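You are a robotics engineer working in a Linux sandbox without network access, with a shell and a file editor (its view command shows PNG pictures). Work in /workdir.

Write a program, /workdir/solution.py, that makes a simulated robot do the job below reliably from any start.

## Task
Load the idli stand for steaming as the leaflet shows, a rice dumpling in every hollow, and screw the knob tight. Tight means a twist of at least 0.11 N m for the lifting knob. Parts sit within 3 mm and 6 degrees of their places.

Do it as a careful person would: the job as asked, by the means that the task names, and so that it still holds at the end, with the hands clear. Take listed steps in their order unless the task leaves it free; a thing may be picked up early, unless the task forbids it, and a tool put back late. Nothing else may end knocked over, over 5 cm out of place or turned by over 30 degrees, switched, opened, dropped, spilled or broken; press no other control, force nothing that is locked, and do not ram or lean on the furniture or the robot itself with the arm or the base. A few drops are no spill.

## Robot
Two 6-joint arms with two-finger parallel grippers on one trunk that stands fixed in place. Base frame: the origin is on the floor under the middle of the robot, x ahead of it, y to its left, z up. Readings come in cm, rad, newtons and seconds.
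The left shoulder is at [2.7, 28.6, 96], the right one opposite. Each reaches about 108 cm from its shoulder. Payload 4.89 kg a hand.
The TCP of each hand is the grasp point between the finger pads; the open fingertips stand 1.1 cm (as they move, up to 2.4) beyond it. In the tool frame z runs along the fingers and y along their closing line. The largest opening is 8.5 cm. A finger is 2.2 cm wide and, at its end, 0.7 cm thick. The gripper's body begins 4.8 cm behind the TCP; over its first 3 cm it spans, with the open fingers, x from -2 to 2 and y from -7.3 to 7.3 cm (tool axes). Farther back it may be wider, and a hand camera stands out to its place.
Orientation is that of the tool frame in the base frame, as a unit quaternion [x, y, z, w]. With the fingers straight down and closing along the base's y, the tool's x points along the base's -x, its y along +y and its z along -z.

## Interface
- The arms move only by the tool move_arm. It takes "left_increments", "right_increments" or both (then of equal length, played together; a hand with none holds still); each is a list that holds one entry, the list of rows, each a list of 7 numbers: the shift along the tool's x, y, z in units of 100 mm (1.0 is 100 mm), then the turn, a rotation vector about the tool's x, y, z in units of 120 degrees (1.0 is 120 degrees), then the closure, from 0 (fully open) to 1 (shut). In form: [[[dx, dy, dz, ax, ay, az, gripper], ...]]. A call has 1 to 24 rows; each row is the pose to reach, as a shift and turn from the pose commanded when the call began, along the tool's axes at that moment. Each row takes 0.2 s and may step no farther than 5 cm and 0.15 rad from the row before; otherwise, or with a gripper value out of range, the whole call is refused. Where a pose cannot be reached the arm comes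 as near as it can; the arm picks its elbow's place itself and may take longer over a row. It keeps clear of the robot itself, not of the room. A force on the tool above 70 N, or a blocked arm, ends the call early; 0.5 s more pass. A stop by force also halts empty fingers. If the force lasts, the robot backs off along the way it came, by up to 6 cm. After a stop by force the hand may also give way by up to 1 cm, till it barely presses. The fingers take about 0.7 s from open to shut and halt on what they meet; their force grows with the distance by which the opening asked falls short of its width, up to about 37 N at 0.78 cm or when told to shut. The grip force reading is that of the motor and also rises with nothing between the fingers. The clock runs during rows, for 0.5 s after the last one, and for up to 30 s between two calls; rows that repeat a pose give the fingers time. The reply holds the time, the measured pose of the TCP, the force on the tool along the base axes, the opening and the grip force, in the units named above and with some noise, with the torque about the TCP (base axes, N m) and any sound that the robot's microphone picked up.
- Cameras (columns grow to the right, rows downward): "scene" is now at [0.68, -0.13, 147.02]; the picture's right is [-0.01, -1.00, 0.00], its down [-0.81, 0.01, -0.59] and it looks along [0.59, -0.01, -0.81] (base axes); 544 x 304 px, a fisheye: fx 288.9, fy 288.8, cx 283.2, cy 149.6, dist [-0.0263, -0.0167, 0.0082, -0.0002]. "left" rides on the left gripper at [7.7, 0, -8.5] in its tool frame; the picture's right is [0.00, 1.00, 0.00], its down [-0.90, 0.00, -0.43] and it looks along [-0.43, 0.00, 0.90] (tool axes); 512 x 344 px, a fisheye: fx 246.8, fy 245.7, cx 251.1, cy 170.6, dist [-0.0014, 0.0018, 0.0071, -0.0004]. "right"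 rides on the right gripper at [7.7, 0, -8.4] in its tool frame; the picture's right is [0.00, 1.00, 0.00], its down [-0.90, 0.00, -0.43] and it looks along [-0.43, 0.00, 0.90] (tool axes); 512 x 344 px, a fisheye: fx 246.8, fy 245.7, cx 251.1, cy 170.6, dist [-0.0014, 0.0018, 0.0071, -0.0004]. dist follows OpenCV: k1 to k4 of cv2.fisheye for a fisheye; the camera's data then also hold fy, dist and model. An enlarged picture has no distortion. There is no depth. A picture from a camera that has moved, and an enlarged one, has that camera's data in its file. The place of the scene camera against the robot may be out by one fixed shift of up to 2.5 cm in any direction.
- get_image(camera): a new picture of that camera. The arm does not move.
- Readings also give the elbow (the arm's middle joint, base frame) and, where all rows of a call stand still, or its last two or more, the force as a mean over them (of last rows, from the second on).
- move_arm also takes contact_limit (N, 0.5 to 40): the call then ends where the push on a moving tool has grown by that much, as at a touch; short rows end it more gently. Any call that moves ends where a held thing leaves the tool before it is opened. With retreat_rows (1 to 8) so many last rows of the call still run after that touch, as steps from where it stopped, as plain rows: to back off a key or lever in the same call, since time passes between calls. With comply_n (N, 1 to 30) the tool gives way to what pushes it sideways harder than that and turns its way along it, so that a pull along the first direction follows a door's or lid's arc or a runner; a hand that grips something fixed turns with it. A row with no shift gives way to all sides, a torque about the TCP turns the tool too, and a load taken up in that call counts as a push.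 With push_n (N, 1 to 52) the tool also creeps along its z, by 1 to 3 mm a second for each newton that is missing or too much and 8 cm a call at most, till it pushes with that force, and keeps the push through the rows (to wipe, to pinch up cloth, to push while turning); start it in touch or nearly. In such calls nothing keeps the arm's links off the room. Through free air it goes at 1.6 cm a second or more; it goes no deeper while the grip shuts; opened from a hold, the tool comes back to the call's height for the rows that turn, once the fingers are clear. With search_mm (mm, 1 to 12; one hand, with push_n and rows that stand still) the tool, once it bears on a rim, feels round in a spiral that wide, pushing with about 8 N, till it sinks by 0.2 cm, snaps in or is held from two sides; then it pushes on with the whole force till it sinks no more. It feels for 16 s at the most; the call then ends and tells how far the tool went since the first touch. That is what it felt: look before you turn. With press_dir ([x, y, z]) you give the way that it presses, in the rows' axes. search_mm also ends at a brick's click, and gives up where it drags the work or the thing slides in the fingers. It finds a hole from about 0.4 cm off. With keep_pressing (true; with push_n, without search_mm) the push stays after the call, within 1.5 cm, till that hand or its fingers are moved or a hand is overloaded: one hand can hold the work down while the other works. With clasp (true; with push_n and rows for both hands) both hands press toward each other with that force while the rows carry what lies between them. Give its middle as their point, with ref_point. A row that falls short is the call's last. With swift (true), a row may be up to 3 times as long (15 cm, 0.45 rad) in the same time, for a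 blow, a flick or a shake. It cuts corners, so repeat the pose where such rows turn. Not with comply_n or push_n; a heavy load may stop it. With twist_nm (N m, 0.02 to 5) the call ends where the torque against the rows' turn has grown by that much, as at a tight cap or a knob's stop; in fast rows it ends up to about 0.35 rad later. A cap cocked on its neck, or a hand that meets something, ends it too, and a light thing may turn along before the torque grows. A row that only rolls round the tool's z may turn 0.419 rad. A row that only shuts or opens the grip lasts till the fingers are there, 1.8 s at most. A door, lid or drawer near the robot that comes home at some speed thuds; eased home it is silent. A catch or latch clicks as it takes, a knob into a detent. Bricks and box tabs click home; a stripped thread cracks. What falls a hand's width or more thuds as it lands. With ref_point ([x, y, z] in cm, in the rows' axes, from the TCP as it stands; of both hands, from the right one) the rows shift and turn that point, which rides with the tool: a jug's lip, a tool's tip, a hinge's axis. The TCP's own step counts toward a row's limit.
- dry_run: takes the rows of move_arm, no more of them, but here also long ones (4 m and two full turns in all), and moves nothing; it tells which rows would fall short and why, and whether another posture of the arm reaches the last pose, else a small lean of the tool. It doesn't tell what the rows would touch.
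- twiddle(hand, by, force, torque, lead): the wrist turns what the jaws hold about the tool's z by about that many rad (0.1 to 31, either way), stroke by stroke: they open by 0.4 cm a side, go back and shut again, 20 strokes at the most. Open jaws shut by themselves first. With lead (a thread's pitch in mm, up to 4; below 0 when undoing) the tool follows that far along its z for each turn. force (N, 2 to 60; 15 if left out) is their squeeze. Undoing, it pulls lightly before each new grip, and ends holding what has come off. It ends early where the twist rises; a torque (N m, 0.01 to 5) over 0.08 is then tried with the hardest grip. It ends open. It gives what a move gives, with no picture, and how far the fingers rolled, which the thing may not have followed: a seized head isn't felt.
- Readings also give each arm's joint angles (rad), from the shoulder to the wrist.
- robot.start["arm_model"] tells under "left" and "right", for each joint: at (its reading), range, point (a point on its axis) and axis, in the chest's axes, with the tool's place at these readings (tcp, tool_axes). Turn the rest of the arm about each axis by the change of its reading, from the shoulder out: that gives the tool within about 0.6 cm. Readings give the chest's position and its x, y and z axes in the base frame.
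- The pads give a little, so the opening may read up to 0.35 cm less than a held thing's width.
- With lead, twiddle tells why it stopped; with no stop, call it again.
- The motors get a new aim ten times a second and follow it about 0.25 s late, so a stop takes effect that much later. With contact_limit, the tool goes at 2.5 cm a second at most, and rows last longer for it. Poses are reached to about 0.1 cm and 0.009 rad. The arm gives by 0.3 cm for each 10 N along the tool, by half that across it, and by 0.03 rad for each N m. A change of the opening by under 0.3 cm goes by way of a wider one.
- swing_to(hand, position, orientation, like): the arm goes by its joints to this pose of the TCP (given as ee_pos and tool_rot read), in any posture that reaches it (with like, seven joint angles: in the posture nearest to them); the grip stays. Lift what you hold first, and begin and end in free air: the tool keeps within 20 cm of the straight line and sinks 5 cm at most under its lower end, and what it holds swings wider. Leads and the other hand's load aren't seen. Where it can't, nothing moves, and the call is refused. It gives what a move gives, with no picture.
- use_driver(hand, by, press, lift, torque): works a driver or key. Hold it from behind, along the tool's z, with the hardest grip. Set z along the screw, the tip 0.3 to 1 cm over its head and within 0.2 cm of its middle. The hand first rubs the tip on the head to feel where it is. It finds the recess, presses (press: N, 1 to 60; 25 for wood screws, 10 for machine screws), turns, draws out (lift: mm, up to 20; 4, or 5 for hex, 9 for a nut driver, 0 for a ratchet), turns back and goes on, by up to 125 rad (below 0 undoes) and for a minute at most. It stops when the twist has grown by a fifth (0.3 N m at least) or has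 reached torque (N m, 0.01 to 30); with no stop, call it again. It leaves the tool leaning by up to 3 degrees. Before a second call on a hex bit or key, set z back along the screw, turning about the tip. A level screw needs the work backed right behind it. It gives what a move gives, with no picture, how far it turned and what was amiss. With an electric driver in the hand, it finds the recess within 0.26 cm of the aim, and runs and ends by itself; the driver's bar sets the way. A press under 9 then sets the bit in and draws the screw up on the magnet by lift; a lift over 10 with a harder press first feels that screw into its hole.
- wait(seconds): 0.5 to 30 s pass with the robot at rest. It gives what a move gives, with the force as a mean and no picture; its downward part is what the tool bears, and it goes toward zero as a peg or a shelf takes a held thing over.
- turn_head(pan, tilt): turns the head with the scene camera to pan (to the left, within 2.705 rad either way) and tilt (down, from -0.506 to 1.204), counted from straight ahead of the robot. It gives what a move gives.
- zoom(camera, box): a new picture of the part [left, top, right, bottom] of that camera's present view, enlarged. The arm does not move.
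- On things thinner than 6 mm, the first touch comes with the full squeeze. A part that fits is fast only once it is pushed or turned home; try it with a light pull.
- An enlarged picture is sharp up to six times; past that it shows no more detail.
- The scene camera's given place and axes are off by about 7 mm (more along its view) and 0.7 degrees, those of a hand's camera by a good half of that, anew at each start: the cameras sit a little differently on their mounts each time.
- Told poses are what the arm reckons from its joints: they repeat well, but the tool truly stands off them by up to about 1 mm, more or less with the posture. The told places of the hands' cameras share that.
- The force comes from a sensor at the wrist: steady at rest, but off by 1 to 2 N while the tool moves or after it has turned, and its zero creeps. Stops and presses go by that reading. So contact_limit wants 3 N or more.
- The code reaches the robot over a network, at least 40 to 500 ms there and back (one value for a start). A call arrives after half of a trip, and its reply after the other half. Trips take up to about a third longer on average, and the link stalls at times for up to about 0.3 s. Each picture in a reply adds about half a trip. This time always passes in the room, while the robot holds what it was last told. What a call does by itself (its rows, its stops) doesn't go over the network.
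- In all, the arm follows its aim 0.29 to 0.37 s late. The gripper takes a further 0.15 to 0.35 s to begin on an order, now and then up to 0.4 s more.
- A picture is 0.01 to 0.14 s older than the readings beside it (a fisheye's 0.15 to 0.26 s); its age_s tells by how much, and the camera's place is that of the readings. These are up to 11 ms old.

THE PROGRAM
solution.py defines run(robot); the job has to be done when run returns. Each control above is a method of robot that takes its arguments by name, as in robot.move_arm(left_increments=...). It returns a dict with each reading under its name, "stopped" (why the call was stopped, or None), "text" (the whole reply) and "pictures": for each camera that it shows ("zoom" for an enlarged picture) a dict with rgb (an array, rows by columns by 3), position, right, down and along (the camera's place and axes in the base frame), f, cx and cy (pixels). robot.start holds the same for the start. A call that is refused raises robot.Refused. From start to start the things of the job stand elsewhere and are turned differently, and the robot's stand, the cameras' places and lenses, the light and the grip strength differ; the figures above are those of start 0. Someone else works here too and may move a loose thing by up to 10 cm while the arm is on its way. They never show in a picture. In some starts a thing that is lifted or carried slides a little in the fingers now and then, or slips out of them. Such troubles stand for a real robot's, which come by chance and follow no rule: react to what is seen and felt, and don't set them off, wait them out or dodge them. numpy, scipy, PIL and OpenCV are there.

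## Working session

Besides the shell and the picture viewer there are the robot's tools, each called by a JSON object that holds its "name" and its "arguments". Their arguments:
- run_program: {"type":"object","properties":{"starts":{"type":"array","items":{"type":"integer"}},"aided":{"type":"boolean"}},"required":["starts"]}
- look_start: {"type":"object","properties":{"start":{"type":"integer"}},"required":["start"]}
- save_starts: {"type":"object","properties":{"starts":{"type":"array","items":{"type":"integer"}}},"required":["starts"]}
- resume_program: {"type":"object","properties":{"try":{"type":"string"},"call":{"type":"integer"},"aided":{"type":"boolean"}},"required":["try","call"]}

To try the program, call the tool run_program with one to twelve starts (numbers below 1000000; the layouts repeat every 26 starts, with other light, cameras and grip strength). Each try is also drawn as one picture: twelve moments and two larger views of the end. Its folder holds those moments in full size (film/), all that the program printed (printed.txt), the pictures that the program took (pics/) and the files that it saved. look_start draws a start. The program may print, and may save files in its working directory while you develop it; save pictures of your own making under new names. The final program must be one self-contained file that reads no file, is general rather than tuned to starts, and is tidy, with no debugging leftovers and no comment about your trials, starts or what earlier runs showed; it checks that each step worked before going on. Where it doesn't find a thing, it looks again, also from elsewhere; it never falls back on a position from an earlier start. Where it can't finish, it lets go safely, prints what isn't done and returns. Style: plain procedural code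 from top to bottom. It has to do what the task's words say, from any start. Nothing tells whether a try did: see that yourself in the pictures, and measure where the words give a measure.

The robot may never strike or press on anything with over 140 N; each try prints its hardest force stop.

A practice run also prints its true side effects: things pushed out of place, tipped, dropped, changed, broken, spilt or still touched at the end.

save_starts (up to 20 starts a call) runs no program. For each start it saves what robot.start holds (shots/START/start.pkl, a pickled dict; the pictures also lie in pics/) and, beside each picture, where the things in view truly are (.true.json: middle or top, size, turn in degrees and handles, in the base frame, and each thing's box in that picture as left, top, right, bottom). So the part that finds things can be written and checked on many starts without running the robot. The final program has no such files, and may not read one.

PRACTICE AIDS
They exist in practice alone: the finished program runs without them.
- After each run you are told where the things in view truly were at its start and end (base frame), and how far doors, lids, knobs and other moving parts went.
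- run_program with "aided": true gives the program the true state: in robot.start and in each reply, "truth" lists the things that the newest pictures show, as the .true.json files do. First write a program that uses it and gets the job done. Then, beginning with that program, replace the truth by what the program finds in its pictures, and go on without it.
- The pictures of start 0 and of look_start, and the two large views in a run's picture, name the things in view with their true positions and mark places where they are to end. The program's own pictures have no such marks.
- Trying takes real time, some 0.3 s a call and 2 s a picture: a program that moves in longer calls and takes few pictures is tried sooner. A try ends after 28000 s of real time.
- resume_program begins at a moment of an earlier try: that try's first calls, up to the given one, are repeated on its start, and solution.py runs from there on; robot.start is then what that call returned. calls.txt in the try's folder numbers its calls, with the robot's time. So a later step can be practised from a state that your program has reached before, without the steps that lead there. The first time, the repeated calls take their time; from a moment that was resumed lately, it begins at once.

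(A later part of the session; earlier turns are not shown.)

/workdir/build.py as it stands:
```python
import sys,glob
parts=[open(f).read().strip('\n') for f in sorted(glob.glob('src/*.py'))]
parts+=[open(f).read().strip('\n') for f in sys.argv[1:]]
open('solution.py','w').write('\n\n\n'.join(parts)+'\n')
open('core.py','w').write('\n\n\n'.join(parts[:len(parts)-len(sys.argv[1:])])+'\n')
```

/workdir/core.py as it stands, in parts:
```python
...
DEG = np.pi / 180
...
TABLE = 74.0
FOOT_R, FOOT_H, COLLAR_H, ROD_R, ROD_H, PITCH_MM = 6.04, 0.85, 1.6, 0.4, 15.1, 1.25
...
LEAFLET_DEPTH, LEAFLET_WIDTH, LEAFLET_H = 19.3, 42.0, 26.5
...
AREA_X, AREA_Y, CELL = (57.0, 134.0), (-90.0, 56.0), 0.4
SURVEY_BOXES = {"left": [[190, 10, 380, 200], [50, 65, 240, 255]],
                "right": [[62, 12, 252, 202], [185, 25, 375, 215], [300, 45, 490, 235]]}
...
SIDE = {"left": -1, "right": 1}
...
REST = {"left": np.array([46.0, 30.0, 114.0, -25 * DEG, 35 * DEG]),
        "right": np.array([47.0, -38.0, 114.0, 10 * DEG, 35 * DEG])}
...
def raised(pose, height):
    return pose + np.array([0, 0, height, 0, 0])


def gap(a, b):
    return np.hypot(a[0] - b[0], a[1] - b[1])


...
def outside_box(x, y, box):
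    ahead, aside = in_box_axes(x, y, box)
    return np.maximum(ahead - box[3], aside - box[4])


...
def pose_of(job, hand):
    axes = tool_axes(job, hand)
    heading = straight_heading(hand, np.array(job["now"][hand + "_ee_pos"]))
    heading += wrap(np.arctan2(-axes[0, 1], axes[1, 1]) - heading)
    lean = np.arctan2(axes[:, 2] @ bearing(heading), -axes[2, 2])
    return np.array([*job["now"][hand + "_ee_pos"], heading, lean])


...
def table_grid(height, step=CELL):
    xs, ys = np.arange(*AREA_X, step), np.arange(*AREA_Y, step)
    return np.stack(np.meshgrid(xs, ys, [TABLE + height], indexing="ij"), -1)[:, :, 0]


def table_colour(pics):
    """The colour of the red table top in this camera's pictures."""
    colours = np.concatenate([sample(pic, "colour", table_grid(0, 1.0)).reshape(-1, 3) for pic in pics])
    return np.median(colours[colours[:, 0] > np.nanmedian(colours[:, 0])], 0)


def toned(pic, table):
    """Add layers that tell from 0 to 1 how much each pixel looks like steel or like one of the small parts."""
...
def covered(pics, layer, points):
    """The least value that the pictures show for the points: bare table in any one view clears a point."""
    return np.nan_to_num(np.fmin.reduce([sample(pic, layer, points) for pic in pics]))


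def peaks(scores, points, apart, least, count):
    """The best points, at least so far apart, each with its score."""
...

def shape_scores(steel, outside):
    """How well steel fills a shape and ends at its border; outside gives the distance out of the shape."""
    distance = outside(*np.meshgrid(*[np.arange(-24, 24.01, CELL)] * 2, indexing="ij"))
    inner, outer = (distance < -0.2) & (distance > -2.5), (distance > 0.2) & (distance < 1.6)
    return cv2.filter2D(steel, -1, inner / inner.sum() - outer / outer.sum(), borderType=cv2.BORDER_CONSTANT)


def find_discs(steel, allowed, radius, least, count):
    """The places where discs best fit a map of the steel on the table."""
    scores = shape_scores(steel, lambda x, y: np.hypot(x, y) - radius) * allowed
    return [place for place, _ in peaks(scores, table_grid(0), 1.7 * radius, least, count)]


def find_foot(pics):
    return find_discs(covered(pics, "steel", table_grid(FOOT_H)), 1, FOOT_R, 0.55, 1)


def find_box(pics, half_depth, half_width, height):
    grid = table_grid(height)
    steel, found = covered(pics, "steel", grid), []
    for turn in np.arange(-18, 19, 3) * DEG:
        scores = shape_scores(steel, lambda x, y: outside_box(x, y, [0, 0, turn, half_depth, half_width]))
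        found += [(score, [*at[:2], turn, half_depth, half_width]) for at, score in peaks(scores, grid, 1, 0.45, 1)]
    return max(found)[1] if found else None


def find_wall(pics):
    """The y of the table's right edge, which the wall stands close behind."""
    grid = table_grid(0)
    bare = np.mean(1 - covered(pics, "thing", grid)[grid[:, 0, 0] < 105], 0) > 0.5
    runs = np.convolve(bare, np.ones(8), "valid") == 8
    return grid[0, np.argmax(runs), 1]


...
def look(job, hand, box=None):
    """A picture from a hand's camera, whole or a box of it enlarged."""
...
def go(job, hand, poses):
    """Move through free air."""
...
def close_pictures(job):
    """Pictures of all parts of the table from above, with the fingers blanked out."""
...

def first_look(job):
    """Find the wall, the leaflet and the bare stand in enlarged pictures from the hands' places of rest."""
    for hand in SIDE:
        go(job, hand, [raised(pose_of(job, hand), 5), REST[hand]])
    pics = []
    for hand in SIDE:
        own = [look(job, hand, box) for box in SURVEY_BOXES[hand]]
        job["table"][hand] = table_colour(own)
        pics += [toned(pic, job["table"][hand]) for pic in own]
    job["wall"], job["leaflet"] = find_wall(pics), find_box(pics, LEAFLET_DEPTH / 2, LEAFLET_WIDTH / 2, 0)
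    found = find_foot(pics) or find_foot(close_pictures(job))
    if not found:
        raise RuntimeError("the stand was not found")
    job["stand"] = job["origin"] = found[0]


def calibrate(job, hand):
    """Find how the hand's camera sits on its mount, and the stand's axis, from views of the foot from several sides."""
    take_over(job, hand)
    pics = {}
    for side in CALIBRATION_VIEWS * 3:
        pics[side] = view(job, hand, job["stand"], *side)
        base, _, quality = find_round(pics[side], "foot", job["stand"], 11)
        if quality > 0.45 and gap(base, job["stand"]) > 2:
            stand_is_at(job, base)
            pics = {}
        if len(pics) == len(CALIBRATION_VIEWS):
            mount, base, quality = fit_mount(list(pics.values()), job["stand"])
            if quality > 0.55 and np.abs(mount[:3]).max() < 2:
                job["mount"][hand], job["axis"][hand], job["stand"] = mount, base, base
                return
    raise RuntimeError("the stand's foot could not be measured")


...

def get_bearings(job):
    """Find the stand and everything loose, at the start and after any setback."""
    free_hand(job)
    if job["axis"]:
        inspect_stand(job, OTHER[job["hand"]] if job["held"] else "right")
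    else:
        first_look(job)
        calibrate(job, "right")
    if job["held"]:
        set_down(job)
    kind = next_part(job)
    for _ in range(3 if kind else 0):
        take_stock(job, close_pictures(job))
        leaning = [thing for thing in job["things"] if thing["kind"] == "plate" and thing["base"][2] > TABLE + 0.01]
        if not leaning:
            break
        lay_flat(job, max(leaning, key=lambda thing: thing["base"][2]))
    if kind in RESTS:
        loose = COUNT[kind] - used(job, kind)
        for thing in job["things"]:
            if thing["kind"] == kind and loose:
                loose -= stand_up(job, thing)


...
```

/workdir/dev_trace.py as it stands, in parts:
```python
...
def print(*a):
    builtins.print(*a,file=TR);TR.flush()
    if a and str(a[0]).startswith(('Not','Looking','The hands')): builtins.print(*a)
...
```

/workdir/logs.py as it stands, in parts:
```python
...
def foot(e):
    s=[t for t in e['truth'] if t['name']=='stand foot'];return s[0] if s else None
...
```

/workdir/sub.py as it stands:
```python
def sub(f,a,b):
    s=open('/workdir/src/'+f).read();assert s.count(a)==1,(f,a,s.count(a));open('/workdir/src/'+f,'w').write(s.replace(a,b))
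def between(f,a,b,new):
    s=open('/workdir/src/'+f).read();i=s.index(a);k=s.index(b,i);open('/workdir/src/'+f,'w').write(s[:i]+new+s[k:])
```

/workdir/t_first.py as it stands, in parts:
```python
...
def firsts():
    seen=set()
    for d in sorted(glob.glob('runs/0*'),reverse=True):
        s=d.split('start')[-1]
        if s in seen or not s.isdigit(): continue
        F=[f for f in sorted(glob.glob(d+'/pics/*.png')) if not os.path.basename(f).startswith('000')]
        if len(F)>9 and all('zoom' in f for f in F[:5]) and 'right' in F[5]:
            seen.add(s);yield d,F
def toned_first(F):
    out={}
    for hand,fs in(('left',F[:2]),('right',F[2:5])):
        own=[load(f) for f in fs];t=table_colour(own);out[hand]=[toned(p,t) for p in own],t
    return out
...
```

View /tmp/show.png

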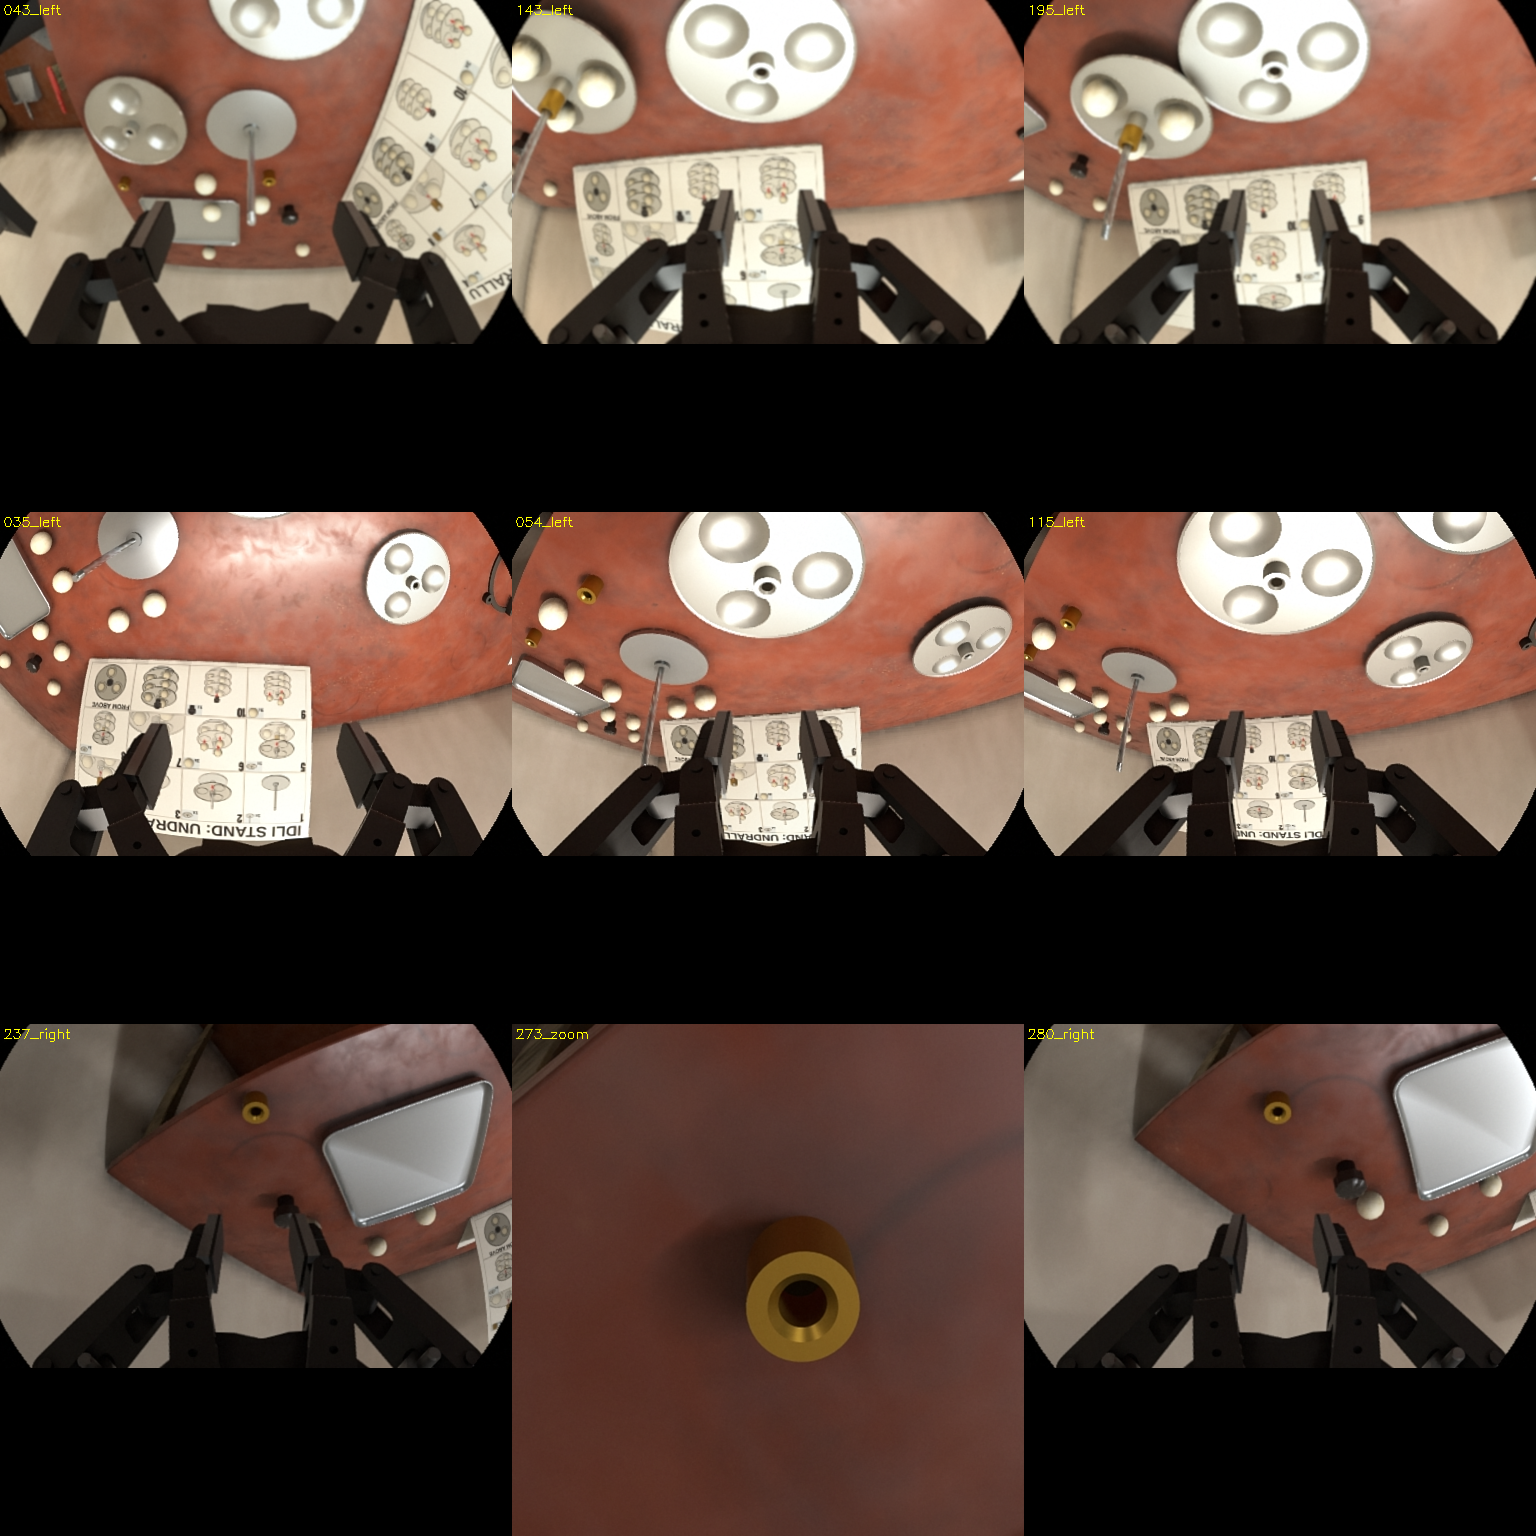

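```bash
cd /workdir && grep -n "def find_foot\|def find_box\|def first_look\|def get_bearings\|def shape_scores" src/*.py && python3 - <<'EOF'
from sub import *
import glob,os
def where(t):
    return [os.path.basename(f) for f in glob.glob('src/*.py') if t in open(f).read()][0]
f=where('def find_foot')
between(f,'def shape_scores','def find_wall','''def shape_scores(steel, outside):
    """How well steel fills a shape and ends at its border; outside gives the distance out of the shape."""
    distance = outside(*np.meshgrid(*[np.arange(-24, 24.01, CELL)] * 2, indexing="ij"))
    zones = [distance < -0.2, (distance < -0.2) & (distance > -2.5), (distance > 0.2) & (distance < 1.6)]
    whole, inner, outer = [cv2.filter2D(steel, -1, zone / zone.sum(), borderType=cv2.BORDER_CONSTANT) for zone in zones]
    return inner - outer, whole


def find_discs(steel, allowed, radius, least, count):
    """The places where discs best fit a map of the steel on the table."""
    scores = shape_scores(steel, lambda x, y: np.hypot(x, y) - radius)[0] * allowed
    return [place for place, _ in peaks(scores, table_grid(0), 1.7 * radius, least, count)]


def find_box(pics, half_depth, half_width, height):
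    grid = table_grid(height)
    steel, found = covered(pics, "steel", grid), []
    for turn in np.arange(-18, 19, 3) * DEG:
        scores, filled = shape_scores(steel, lambda x, y: outside_box(x, y, [0, 0, turn, half_depth, half_width]))
        for at, score in peaks(scores * (filled > 0.77), grid, 1, 0.45, 1):
            found.append((score, [*at[:2], turn, half_depth, half_width]))
    return max(found)[1] if found else None


''')
sub(f,'"""How well steel fills a shape and ends at its border; outside gives the distance out of the shape."""',
 '"""How well steel ends at a shape\'s border, and how much of it it fills; outside gives the distance out of it."""')
f=where('def first_look')
between(f,'def first_look','def calibrate','''def first_look(job):
    """Enlarged pictures from the hands' places of rest; they tell the table's colour, the wall and the leaflet."""
    for hand in SIDE:
        go(job, hand, [raised(pose_of(job, hand), 5), REST[hand]])
    pics = {hand: [look(job, hand, box) for box in SURVEY_BOXES[hand]] for hand in SIDE}
    job["table"] = {hand: table_colour(pics[hand]) for hand in SIDE}
    right, left = [[toned(pic, job["table"][hand]) for pic in pics[hand]] for hand in ("right", "left")]
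    job["wall"], job["leaflet"] = find_wall(right), find_box(right + left, LEAFLET_DEPTH / 2, LEAFLET_WIDTH / 2, 0)
    return right + left


def find_stand(job, pics):
    """Find the bare stand by its foot. Each picture is searched alone, as uncalibrated cameras disagree."""
    for pic in pics:
        found = find_discs(covered([pic], "steel", table_grid(FOOT_H)), 1, FOOT_R, 0.8, 1)
        if found:
            job["stand"] = job["origin"] = found[0]
            return
    raise RuntimeError("the stand was not found")


''')
sub(where('def get_bearings'),'''        first_look(job)
''','''        find_stand(job, close_pictures(job) if job["table"] else first_look(job))
''')
EOF
python3 build.py && python3 lint.py; cat > t_first5.py <<'EOF'
from t_first import *
import pickle
def job(x):
    d,F=x
    T=toned_first(F);L,R=T['left'][0],T['right'][0]
    j={};find_stand(j,R+L);st=j['stand'];ok,bad=[],[]
    for p in R+L:
        sc=shape_scores(covered([p],'steel',table_grid(FOOT_H)),lambda x,y:np.hypot(x,y)-FOOT_R)[0]
        pk=peaks(sc,table_grid(0),1.7*FOOT_R,0,3)
        ok.append(max([v for at,v in pk if gap(at,st)<5],default=0));bad+=[v for at,v in pk if gap(at,st)>=5]
    b=find_box(R+L,9.65,21,0)
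    return d[5:].ljust(14)+'stand %5.1f %5.1f  ok %s bad %.2f  leaflet %5.1f %5.1f %3.0f'%(*st[:2],' '.join('%.2f'%v for v in ok),max(bad),b[0],b[1],b[2]/DEG)
from multiprocessing import Pool
with Pool(2) as p:
    for s in p.imap(job,list(firsts())): print(s,flush=True)
EOF
python3 t_first5.py
```

```text
src/d_find.py:102:def shape_scores(steel, outside):
src/d_find.py:115:def find_foot(pics):
src/d_find.py:119:def find_box(pics, half_depth, half_width, height):
src/f_look.py:124:def first_look(job):
src/g_work.py:310:def get_bearings(job):
shadows gap a
shadows along_path a
shadows send row
shadows plan_transfer a
shadows plan_righting row
unused set() long [] lines 1474
036_start1017 stand  77.8 -16.0  ok 0.00 0.99 0.86 0.00 0.96 bad 0.57  leaflet 113.0 -26.8   9
036_start1016 stand  77.4  -8.4  ok 0.00 0.98 0.98 0.44 0.98 bad 0.59  leaflet 113.8 -13.2   0
036_start1015 stand  89.4 -11.6  ok 0.00 0.98 0.84 0.95 0.98 bad 0.57  leaflet 110.2 -10.8   3
036_start1014 stand  77.4 -12.8  ok 0.00 0.97 0.95 0.00 0.97 bad 0.53  leaflet 120.6  -6.8  -9
036_start1013 stand  79.8  -8.0  ok 0.00 0.99 0.99 0.58 0.98 bad 0.57  leaflet 112.6  -1.2   0
036_start1012 stand  81.0  -7.6  ok 0.00 0.99 0.97 0.59 0.98 bad 0.52  leaflet 111.4  -1.2   0
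036_start1011 stand  89.4 -13.2  ok 0.00 0.99 0.69 0.72 0.96 bad 0.58  leaflet 113.4 -16.4   0
036_start1010 stand  87.8   5.6  ok 0.00 0.98 0.97 0.97 0.55 bad 0.51  leaflet 113.0  -6.8  -6
035_start1009 stand  86.2 -18.0  ok 0.00 0.98 0.48 0.00 0.98 bad 0.58  leaflet 113.0 -18.0   3
035_start1008 stand  87.4  -3.6  ok 0.00 0.98 0.97 0.97 0.98 bad 0.57  leaflet 113.0 -12.8   3
035_start1007 stand  65.8  -8.8  ok 0.00 0.84 0.75 0.00 0.99 bad 0.57  leaflet 115.8  -9.6   6
035_start1006 stand  87.8 -14.8  ok 0.00 0.98 0.65 0.55 0.98 bad 0.53  leaflet 113.8 -10.8   3
035_start1005 stand  91.8 -21.6  ok 0.00 0.98 0.00 0.00 0.95 bad 0.50  leaflet 112.6  -5.6  -3
035_start1004 stand  76.2  -6.8  ok 0.00 0.98 0.97 0.57 0.98 bad 0.54  leaflet 108.6  -4.4  -3
035_start1003 stand  85.4  -6.4  ok 0.00 0.98 0.97 0.98 0.98 bad 0.45  leaflet 117.8  -9.2 -18
035_start1002 stand  78.2 -20.4  ok 0.00 0.97 0.46 0.00 0.93 bad 0.59  leaflet 112.6 -10.8  -3
035_start1001 stand  87.0 -15.2  ok 0.00 0.97 0.62 0.45 0.95 bad 0.57  leaflet 115.4 -10.8   3
035_start1000 stand  73.4 -22.8  ok 0.00 0.91 0.42 0.00 0.96 bad 0.51  leaflet 112.6  -8.0   3
034_start71   stand  66.6  -8.4  ok 0.00 0.88 0.84 0.00 0.99 bad 0.58  leaflet 115.0  -9.6   6
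034_start70   stand  87.4 -14.8  ok 0.00 0.99 0.63 0.55 0.94 bad 0.54  leaflet 113.4 -10.4   3
034_start69   stand  90.2 -21.2  ok 0.00 0.97 0.00 0.00 0.97 bad 0.50  leaflet 111.4  -5.6  -6
034_start68   stand  77.4  -6.0  ok 0.00 0.98 0.98 0.56 0.98 bad 0.53  leaflet 109.4  -4.8  -3
034_start67   stand  85.0  -6.0  ok 0.00 0.98 0.98 0.98 0.98 bad 0.44  leaflet 117.4  -8.4 -18
034_start66   stand  77.8 -19.6  ok 0.00 0.99 0.56 0.00 0.95 bad 0.55  leaflet 112.6 -11.2  -6
033_start65   stand  86.6 -15.6  ok 0.00 0.98 0.58 0.43 0.94 bad 0.59  leaflet 114.6 -10.8   3
033_start64   stand  73.4 -22.4  ok 0.00 0.91 0.42 0.00 0.97 bad 0.54  leaflet 113.0  -8.0   3
033_start60   stand  89.4  -7.2  ok 0.00 0.99 0.95 0.97 0.97 bad 0.47  leaflet 110.2  -9.6   0
029_start63   stand  76.6 -20.4  ok 0.00 0.98 0.53 0.00 0.98 bad 0.59  leaflet 113.0 -17.2  15
029_start62   stand  85.0  -9.2  ok 0.00 0.96 0.95 0.73 0.99 bad 0.49  leaflet 118.2  -9.6  -6
029_start61   stand  85.8 -13.2  ok 0.00 0.99 0.81 0.46 0.98 bad 0.50  leaflet 121.0 -11.6  -9
026_start59   stand  88.6  -9.6  ok 0.00 0.99 0.96 0.99 0.99 bad 0.51  leaflet 113.4 -10.8   6
026_start58   stand  80.6  -4.8  ok 0.00 0.99 0.98 0.91 0.98 bad 0.45  leaflet 109.8  -5.2   6
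026_start57   stand  87.0 -13.6  ok 0.00 0.94 0.68 0.46 0.93 bad 0.55  leaflet 118.2 -27.2   0
026_start56   stand  81.0  -6.8  ok 0.00 0.98 0.97 0.74 0.98 bad 0.57  leaflet 114.2  -0.4  -3
026_start55   stand  78.6 -16.4  ok 0.00 0.99 0.75 0.00 0.98 bad 0.58  leaflet 113.8 -25.6   9
026_start22   stand  86.2   5.6  ok 0.00 0.99 0.97 0.97 0.56 bad 0.50  leaflet 111.8  -6.4  -6
025_start9    stand  84.6 -14.0  ok 0.00 0.99 0.79 0.48 0.98 bad 0.53  leaflet 119.4 -11.2  -6
025_start8    stand  89.4  -7.2  ok 0.00 0.99 0.98 0.97 0.97 bad 0.51  leaflet 109.8  -9.6   0
025_start7    stand  87.4  -9.6  ok 0.00 0.99 0.99 0.91 0.95 bad 0.55  leaflet 112.2 -10.4   6
025_start6    stand  81.8  -4.8  ok 0.00 0.99 0.97 0.84 0.99 bad 0.48  leaflet 109.8  -4.8   6
024_start5    stand  86.2 -14.4  ok 0.00 0.96 0.67 0.54 0.93 bad 0.57  leaflet 116.6 -26.0  -3
024_start4    stand  80.6  -6.4  ok 0.00 0.99 0.97 0.71 0.96 bad 0.58  leaflet 113.8   0.0  -3
024_start3    stand  78.6 -16.4  ok 0.00 0.98 0.78 0.00 0.98 bad 0.57  leaflet 113.8 -26.4   9
024_start2    stand  75.8  -8.0  ok 0.00 0.97 0.96 0.44 0.97 bad 0.59  leaflet 112.6 -13.2  -3
024_start1    stand  90.6 -11.2  ok 0.00 0.99 0.84 0.98 0.98 bad 0.57  leaflet 111.4 -10.4   3
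024_start0    stand  78.6 -12.8  ok 0.00 0.95 0.92 0.00 0.97 bad 0.54  leaflet 120.6  -6.8  -9
023_start54   stand  77.0  -8.8  ok 0.00 0.99 0.99 0.45 0.99 bad 0.58  leaflet 113.8 -13.6   0
023_start52   stand  77.8 -12.8  ok 0.00 0.97 0.94 0.00 0.97 bad 0.54  leaflet 120.6  -6.8  -6
023_start25   stand  80.6  -6.8  ok 0.00 0.98 0.97 0.65 0.97 bad 0.58  leaflet 114.6  -0.8   0
023_start24   stand  80.6  -8.4  ok 0.00 0.98 0.98 0.69 0.97 bad 0.57  leaflet 111.0  -1.6   0
023_start23   stand  89.0 -14.4  ok 0.00 0.99 0.63 0.73 0.98 bad 0.57  leaflet 111.0 -15.2   3
023_start21   stand  82.6 -18.8  ok 0.00 0.99 0.49 0.00 0.99 bad 0.57  leaflet 111.4 -18.0   0
022_start20   stand  87.4  -4.0  ok 0.00 0.99 0.98 0.96 0.96 bad 0.57  leaflet 112.6 -13.2   6
022_start19   stand  66.6  -8.4  ok 0.00 0.84 0.78 0.00 0.98 bad 0.59  leaflet 114.6  -9.6   6
022_start18   stand  87.8 -14.8  ok 0.00 0.99 0.62 0.54 0.98 bad 0.54  leaflet 114.2 -11.2   3
022_start17   stand  91.8 -20.8  ok 0.00 0.98 0.00 0.00 0.96 bad 0.51  leaflet 113.0  -5.6  -3
022_start15   stand  85.8  -6.4  ok 0.00 0.98 0.96 0.98 0.98 bad 0.45  leaflet 119.0  -9.2 -18
022_start14   stand  78.6 -20.0  ok 0.00 0.97 0.49 0.00 0.97 bad 0.57  leaflet 114.2 -11.6  -6
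022_start13   stand  86.6 -15.2  ok 0.00 0.99 0.62 0.48 0.97 bad 0.57  leaflet 114.6 -10.8   3
022_start12   stand  73.0 -22.0  ok 0.00 0.90 0.45 0.00 0.98 bad 0.56  leaflet 111.4  -6.8   6
017_start11   stand  77.8 -19.6  ok 0.00 0.97 0.53 0.00 0.96 bad 0.57  leaflet 114.2 -18.4  15
017_start10   stand  82.6 -10.0  ok 0.00 0.96 0.96 0.63 0.97 bad 0.56  leaflet 115.0  -9.6  -6
```

```bash
cd /workdir && cp -r src /tmp/src_v27 && cat > dev_first.py <<'EOF'
_fs=find_stand;_N=[0]
def find_stand(job,pics):
    _N[0]+=1
    _fs(job,pics);builtins.print('find_stand',_N[0],job['stand'],job['wall'],job['leaflet'])
    if _N[0]==1: job['stand']=np.array([200,0,TABLE]);raise RuntimeError('forced')
def next_step(job):
    builtins.print(job['axis'],len(job['things']),job['tray'],job['leaflet']);job['twist']=1
EOF
python3 build.py dev_trace.py dev_first.py; grep -h "Looking again" runs/02[23]*/printed.txt runs/03[56]*/printed.txt | sort | uniq -c | sort -rn
```

```text
      7 Looking again, as the stand's foot could not be measured.
      7 Looking again, as the dumpling did not get down to its hollow.
      6 Looking again, as the plate slipped out of the fingers.
      5 Looking again, as no spacer was found where a hand can take it.
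      3 Looking again, as the spacer slipped out of the fingers.
      3 Looking again, as the fingers did not get hold of the spacer.
      3 Looking again, as the fingers did not get hold of the plate.
      2 Looking again, as the spacer is not where it was seen.
      1 Looking again, as the spacer is not seen on the rod.
      1 Looking again, as the dumpling is not seen in its hollow.
```

{"name": "run_program", "arguments": {"starts": [1011,1002], "aided": true}}

```text
start 1011: the program ran to its end; ended at 86 s after 51 calls; force stops 0; side effects: none; picture: runs/037_start1011/film.png
truly, at the start (base frame, cm): stand foot middle [89.9, -14.0, 81.5], turned 136.0 degrees; idli plate middle [68.1, -2.7, 75.4], turned -67.0 degrees; rice dumpling middle [65.5, -17.6, 75.7], turned 135.0 degrees; rice dumpling middle [95.2, -40.8, 75.7], turned -118.0 degrees; rice dumpling middle [79.6, -58.4, 75.7], turned -120.0 degrees; brass spacer middle [93.9, -35.6, 74.9], turned 77.0 degrees; idli plate middle [73.4, 22.0, 75.4], turned -100.0 degrees; rice dumpling middle [77.4, -20.7, 75.7], turned 97.0 degrees; rice dumpling middle [70.7, -26.7, 75.7], turned 46.0 degrees; rice dumpling middle [94.3, -55.3, 75.7], turned 175.0 degrees; brass spacer middle [103.0, -46.5, 74.9], turned 45.0 degrees; idli plate middle [100.7, 20.6, 75.4], turned -3.0 degrees; rice dumpling middle [92.9, -30.8, 75.7], turned 179.0 degrees; rice dumpling middle [66.9, -36.4, 76.1], turned -28.0 degrees; rice dumpling middle [87.7, -37.7, 75.7], turned -63.0 degrees; lifting knob middle [73.5, -62.0, 75.7], turned -109.0 degrees
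truly, at the end (base frame, cm): stand foot middle [89.9, -14.0, 81.5], turned 136.0 degrees; idli plate middle [68.1, -2.7, 75.4], turned -67.0 degrees; rice dumpling middle [65.5, -17.6, 75.7], turned 135.0 degrees; rice dumpling middle [95.2, -40.8, 75.7], turned -118.0 degrees; rice dumpling middle [79.6, -58.4, 75.7], turned -120.0 degrees; brass spacer middle [93.9, -35.6, 74.9], turned 77.0 degrees; idli plate middle [73.4, 22.0, 75.4], turned -100.0 degrees; rice dumpling middle [77.4, -20.7, 75.7], turned 97.0 degrees; rice dumpling middle [70.7, -26.7, 75.7], turned 46.0 degrees; rice dumpling middle [94.3, -55.3, 75.7], turned 175.0 degrees; brass spacer middle [103.0, -46.5, 74.9], turned 45.0 degrees; idli plate middle [100.7, 20.6, 75.4], turned -3.0 degrees; rice dumpling middle [92.9, -30.8, 75.7], turned 179.0 degrees; rice dumpling middle [66.9, -36.4, 76.1], turned -28.0 degrees; rice dumpling middle [87.7, -37.7, 75.7], turned -63.0 degrees; lifting knob middle [73.5, -62.0, 75.7], turned -109.0 degrees
find_stand 1 [ 89.4 -13.2  74. ] -72.79999999999976 [np.float64(113.3999999999998), np.float64(-16.399999999998954), np.float64(0.0), 9.65, 21.0]
Looking again, as forced.
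find_stand 2 [ 89.4 -13.2  74. ] -72.79999999999976 [np.float64(113.3999999999998), np.float64(-16.399999999998954), np.float64(0.0), 9.65, 21.0]
{'right': array([ 89.93609905, -13.99051224,  74.        ])} 15 [np.float64(74.99999999999994), np.float64(-42.79999999999933), np.float64(0.0), 10.0, 10.0] [np.float64(111.79999999999981), np.float64(-15.199999999998937), np.float64(0.0), 9.65, 21.0]

start 1002: the program ran to its end; ended at 158 s after 76 calls; force stops 0; side effects: none; picture: runs/037_start1002/film.png
truly, at the start (base frame, cm): stand foot middle [78.6, -20.1, 81.5], turned -11.0 degrees; idli plate middle [70.3, 1.1, 75.4], turned -91.0 degrees; rice dumpling middle [71.3, -43.2, 76.1], turned -163.0 degrees; rice dumpling middle [68.9, -54.3, 76.1], turned -105.0 degrees; rice dumpling middle [94.5, -31.1, 75.7], turned -143.0 degrees; brass spacer middle [72.6, -31.5, 74.9], turned 112.0 degrees; idli plate middle [91.1, 25.1, 75.4], turned 79.0 degrees; rice dumpling middle [94.8, -44.8, 75.7], turned 86.0 degrees; rice dumpling middle [88.1, -64.0, 75.7], turned 91.0 degrees; rice dumpling middle [65.8, -31.7, 75.7], turned -47.0 degrees; brass spacer middle [104.4, -41.6, 74.9], turned 102.0 degrees; idli plate middle [89.2, -0.9, 75.4], turned 96.0 degrees; rice dumpling middle [90.7, -16.0, 75.7], turned 46.0 degrees; rice dumpling middle [94.9, -53.5, 75.7], turned -134.0 degrees; rice dumpling middle [66.4, -23.8, 75.7], turned -40.0 degrees; lifting knob middle [104.7, -46.8, 75.7], turned -80.0 degrees
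truly, at the end (base frame, cm): stand foot middle [78.6, -20.1, 81.5], turned -11.0 degrees; idli plate middle [70.3, 1.1, 75.4], turned -91.0 degrees; rice dumpling middle [71.3, -43.2, 76.1], turned -163.0 degrees; rice dumpling middle [68.9, -54.3, 76.1], turned -105.0 degrees; rice dumpling middle [94.5, -31.1, 75.7], turned -143.0 degrees; brass spacer middle [72.6, -31.5, 74.9], turned 112.0 degrees; idli plate middle [91.1, 25.1, 75.4], turned 79.0 degrees; rice dumpling middle [94.8, -44.8, 75.7], turned 86.0 degrees; rice dumpling middle [88.1, -64.0, 75.7], turned 91.0 degrees; rice dumpling middle [65.8, -31.7, 75.7], turned -47.0 degrees; brass spacer middle [104.4, -41.6, 74.9], turned 102.0 degrees; idli plate middle [89.2, -0.9, 75.4], turned 96.0 degrees; rice dumpling middle [90.7, -16.0, 75.7], turned 46.0 degrees; rice dumpling middle [94.9, -53.5, 75.7], turned -134.0 degrees; rice dumpling middle [66.4, -23.8, 75.7], turned -40.0 degrees; lifting knob middle [104.7, -46.8, 75.7], turned -80.0 degrees
find_stand 1 [ 78.2 -20.4  74. ] -79.19999999999985 [np.float64(112.5999999999998), np.float64(-10.799999999998875), np.float64(-0.05235987755982989), 9.65, 21.0]
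Looking again, as forced.
find_stand 2 [ 77.8 -18.4  74. ] -79.19999999999985 [np.float64(112.5999999999998), np.float64(-10.799999999998875), np.float64(-0.05235987755982989), 9.65, 21.0]
{'right': array([ 78.54936189, -20.20024186,  74.        ])} 15 [np.float64(73.79999999999994), np.float64(-46.799999999999386), np.float64(0.0), 10.0, 10.0] [np.float64(112.9999999999998), np.float64(-10.799999999998875), np.float64(-0.05235987755982989), 9.65, 21.0]
```

```bash
cd /workdir && python3 build.py && cmp solution.py core.py && python3 lint.py | tail -1
```

```text
unused set() long [] lines 1474
```

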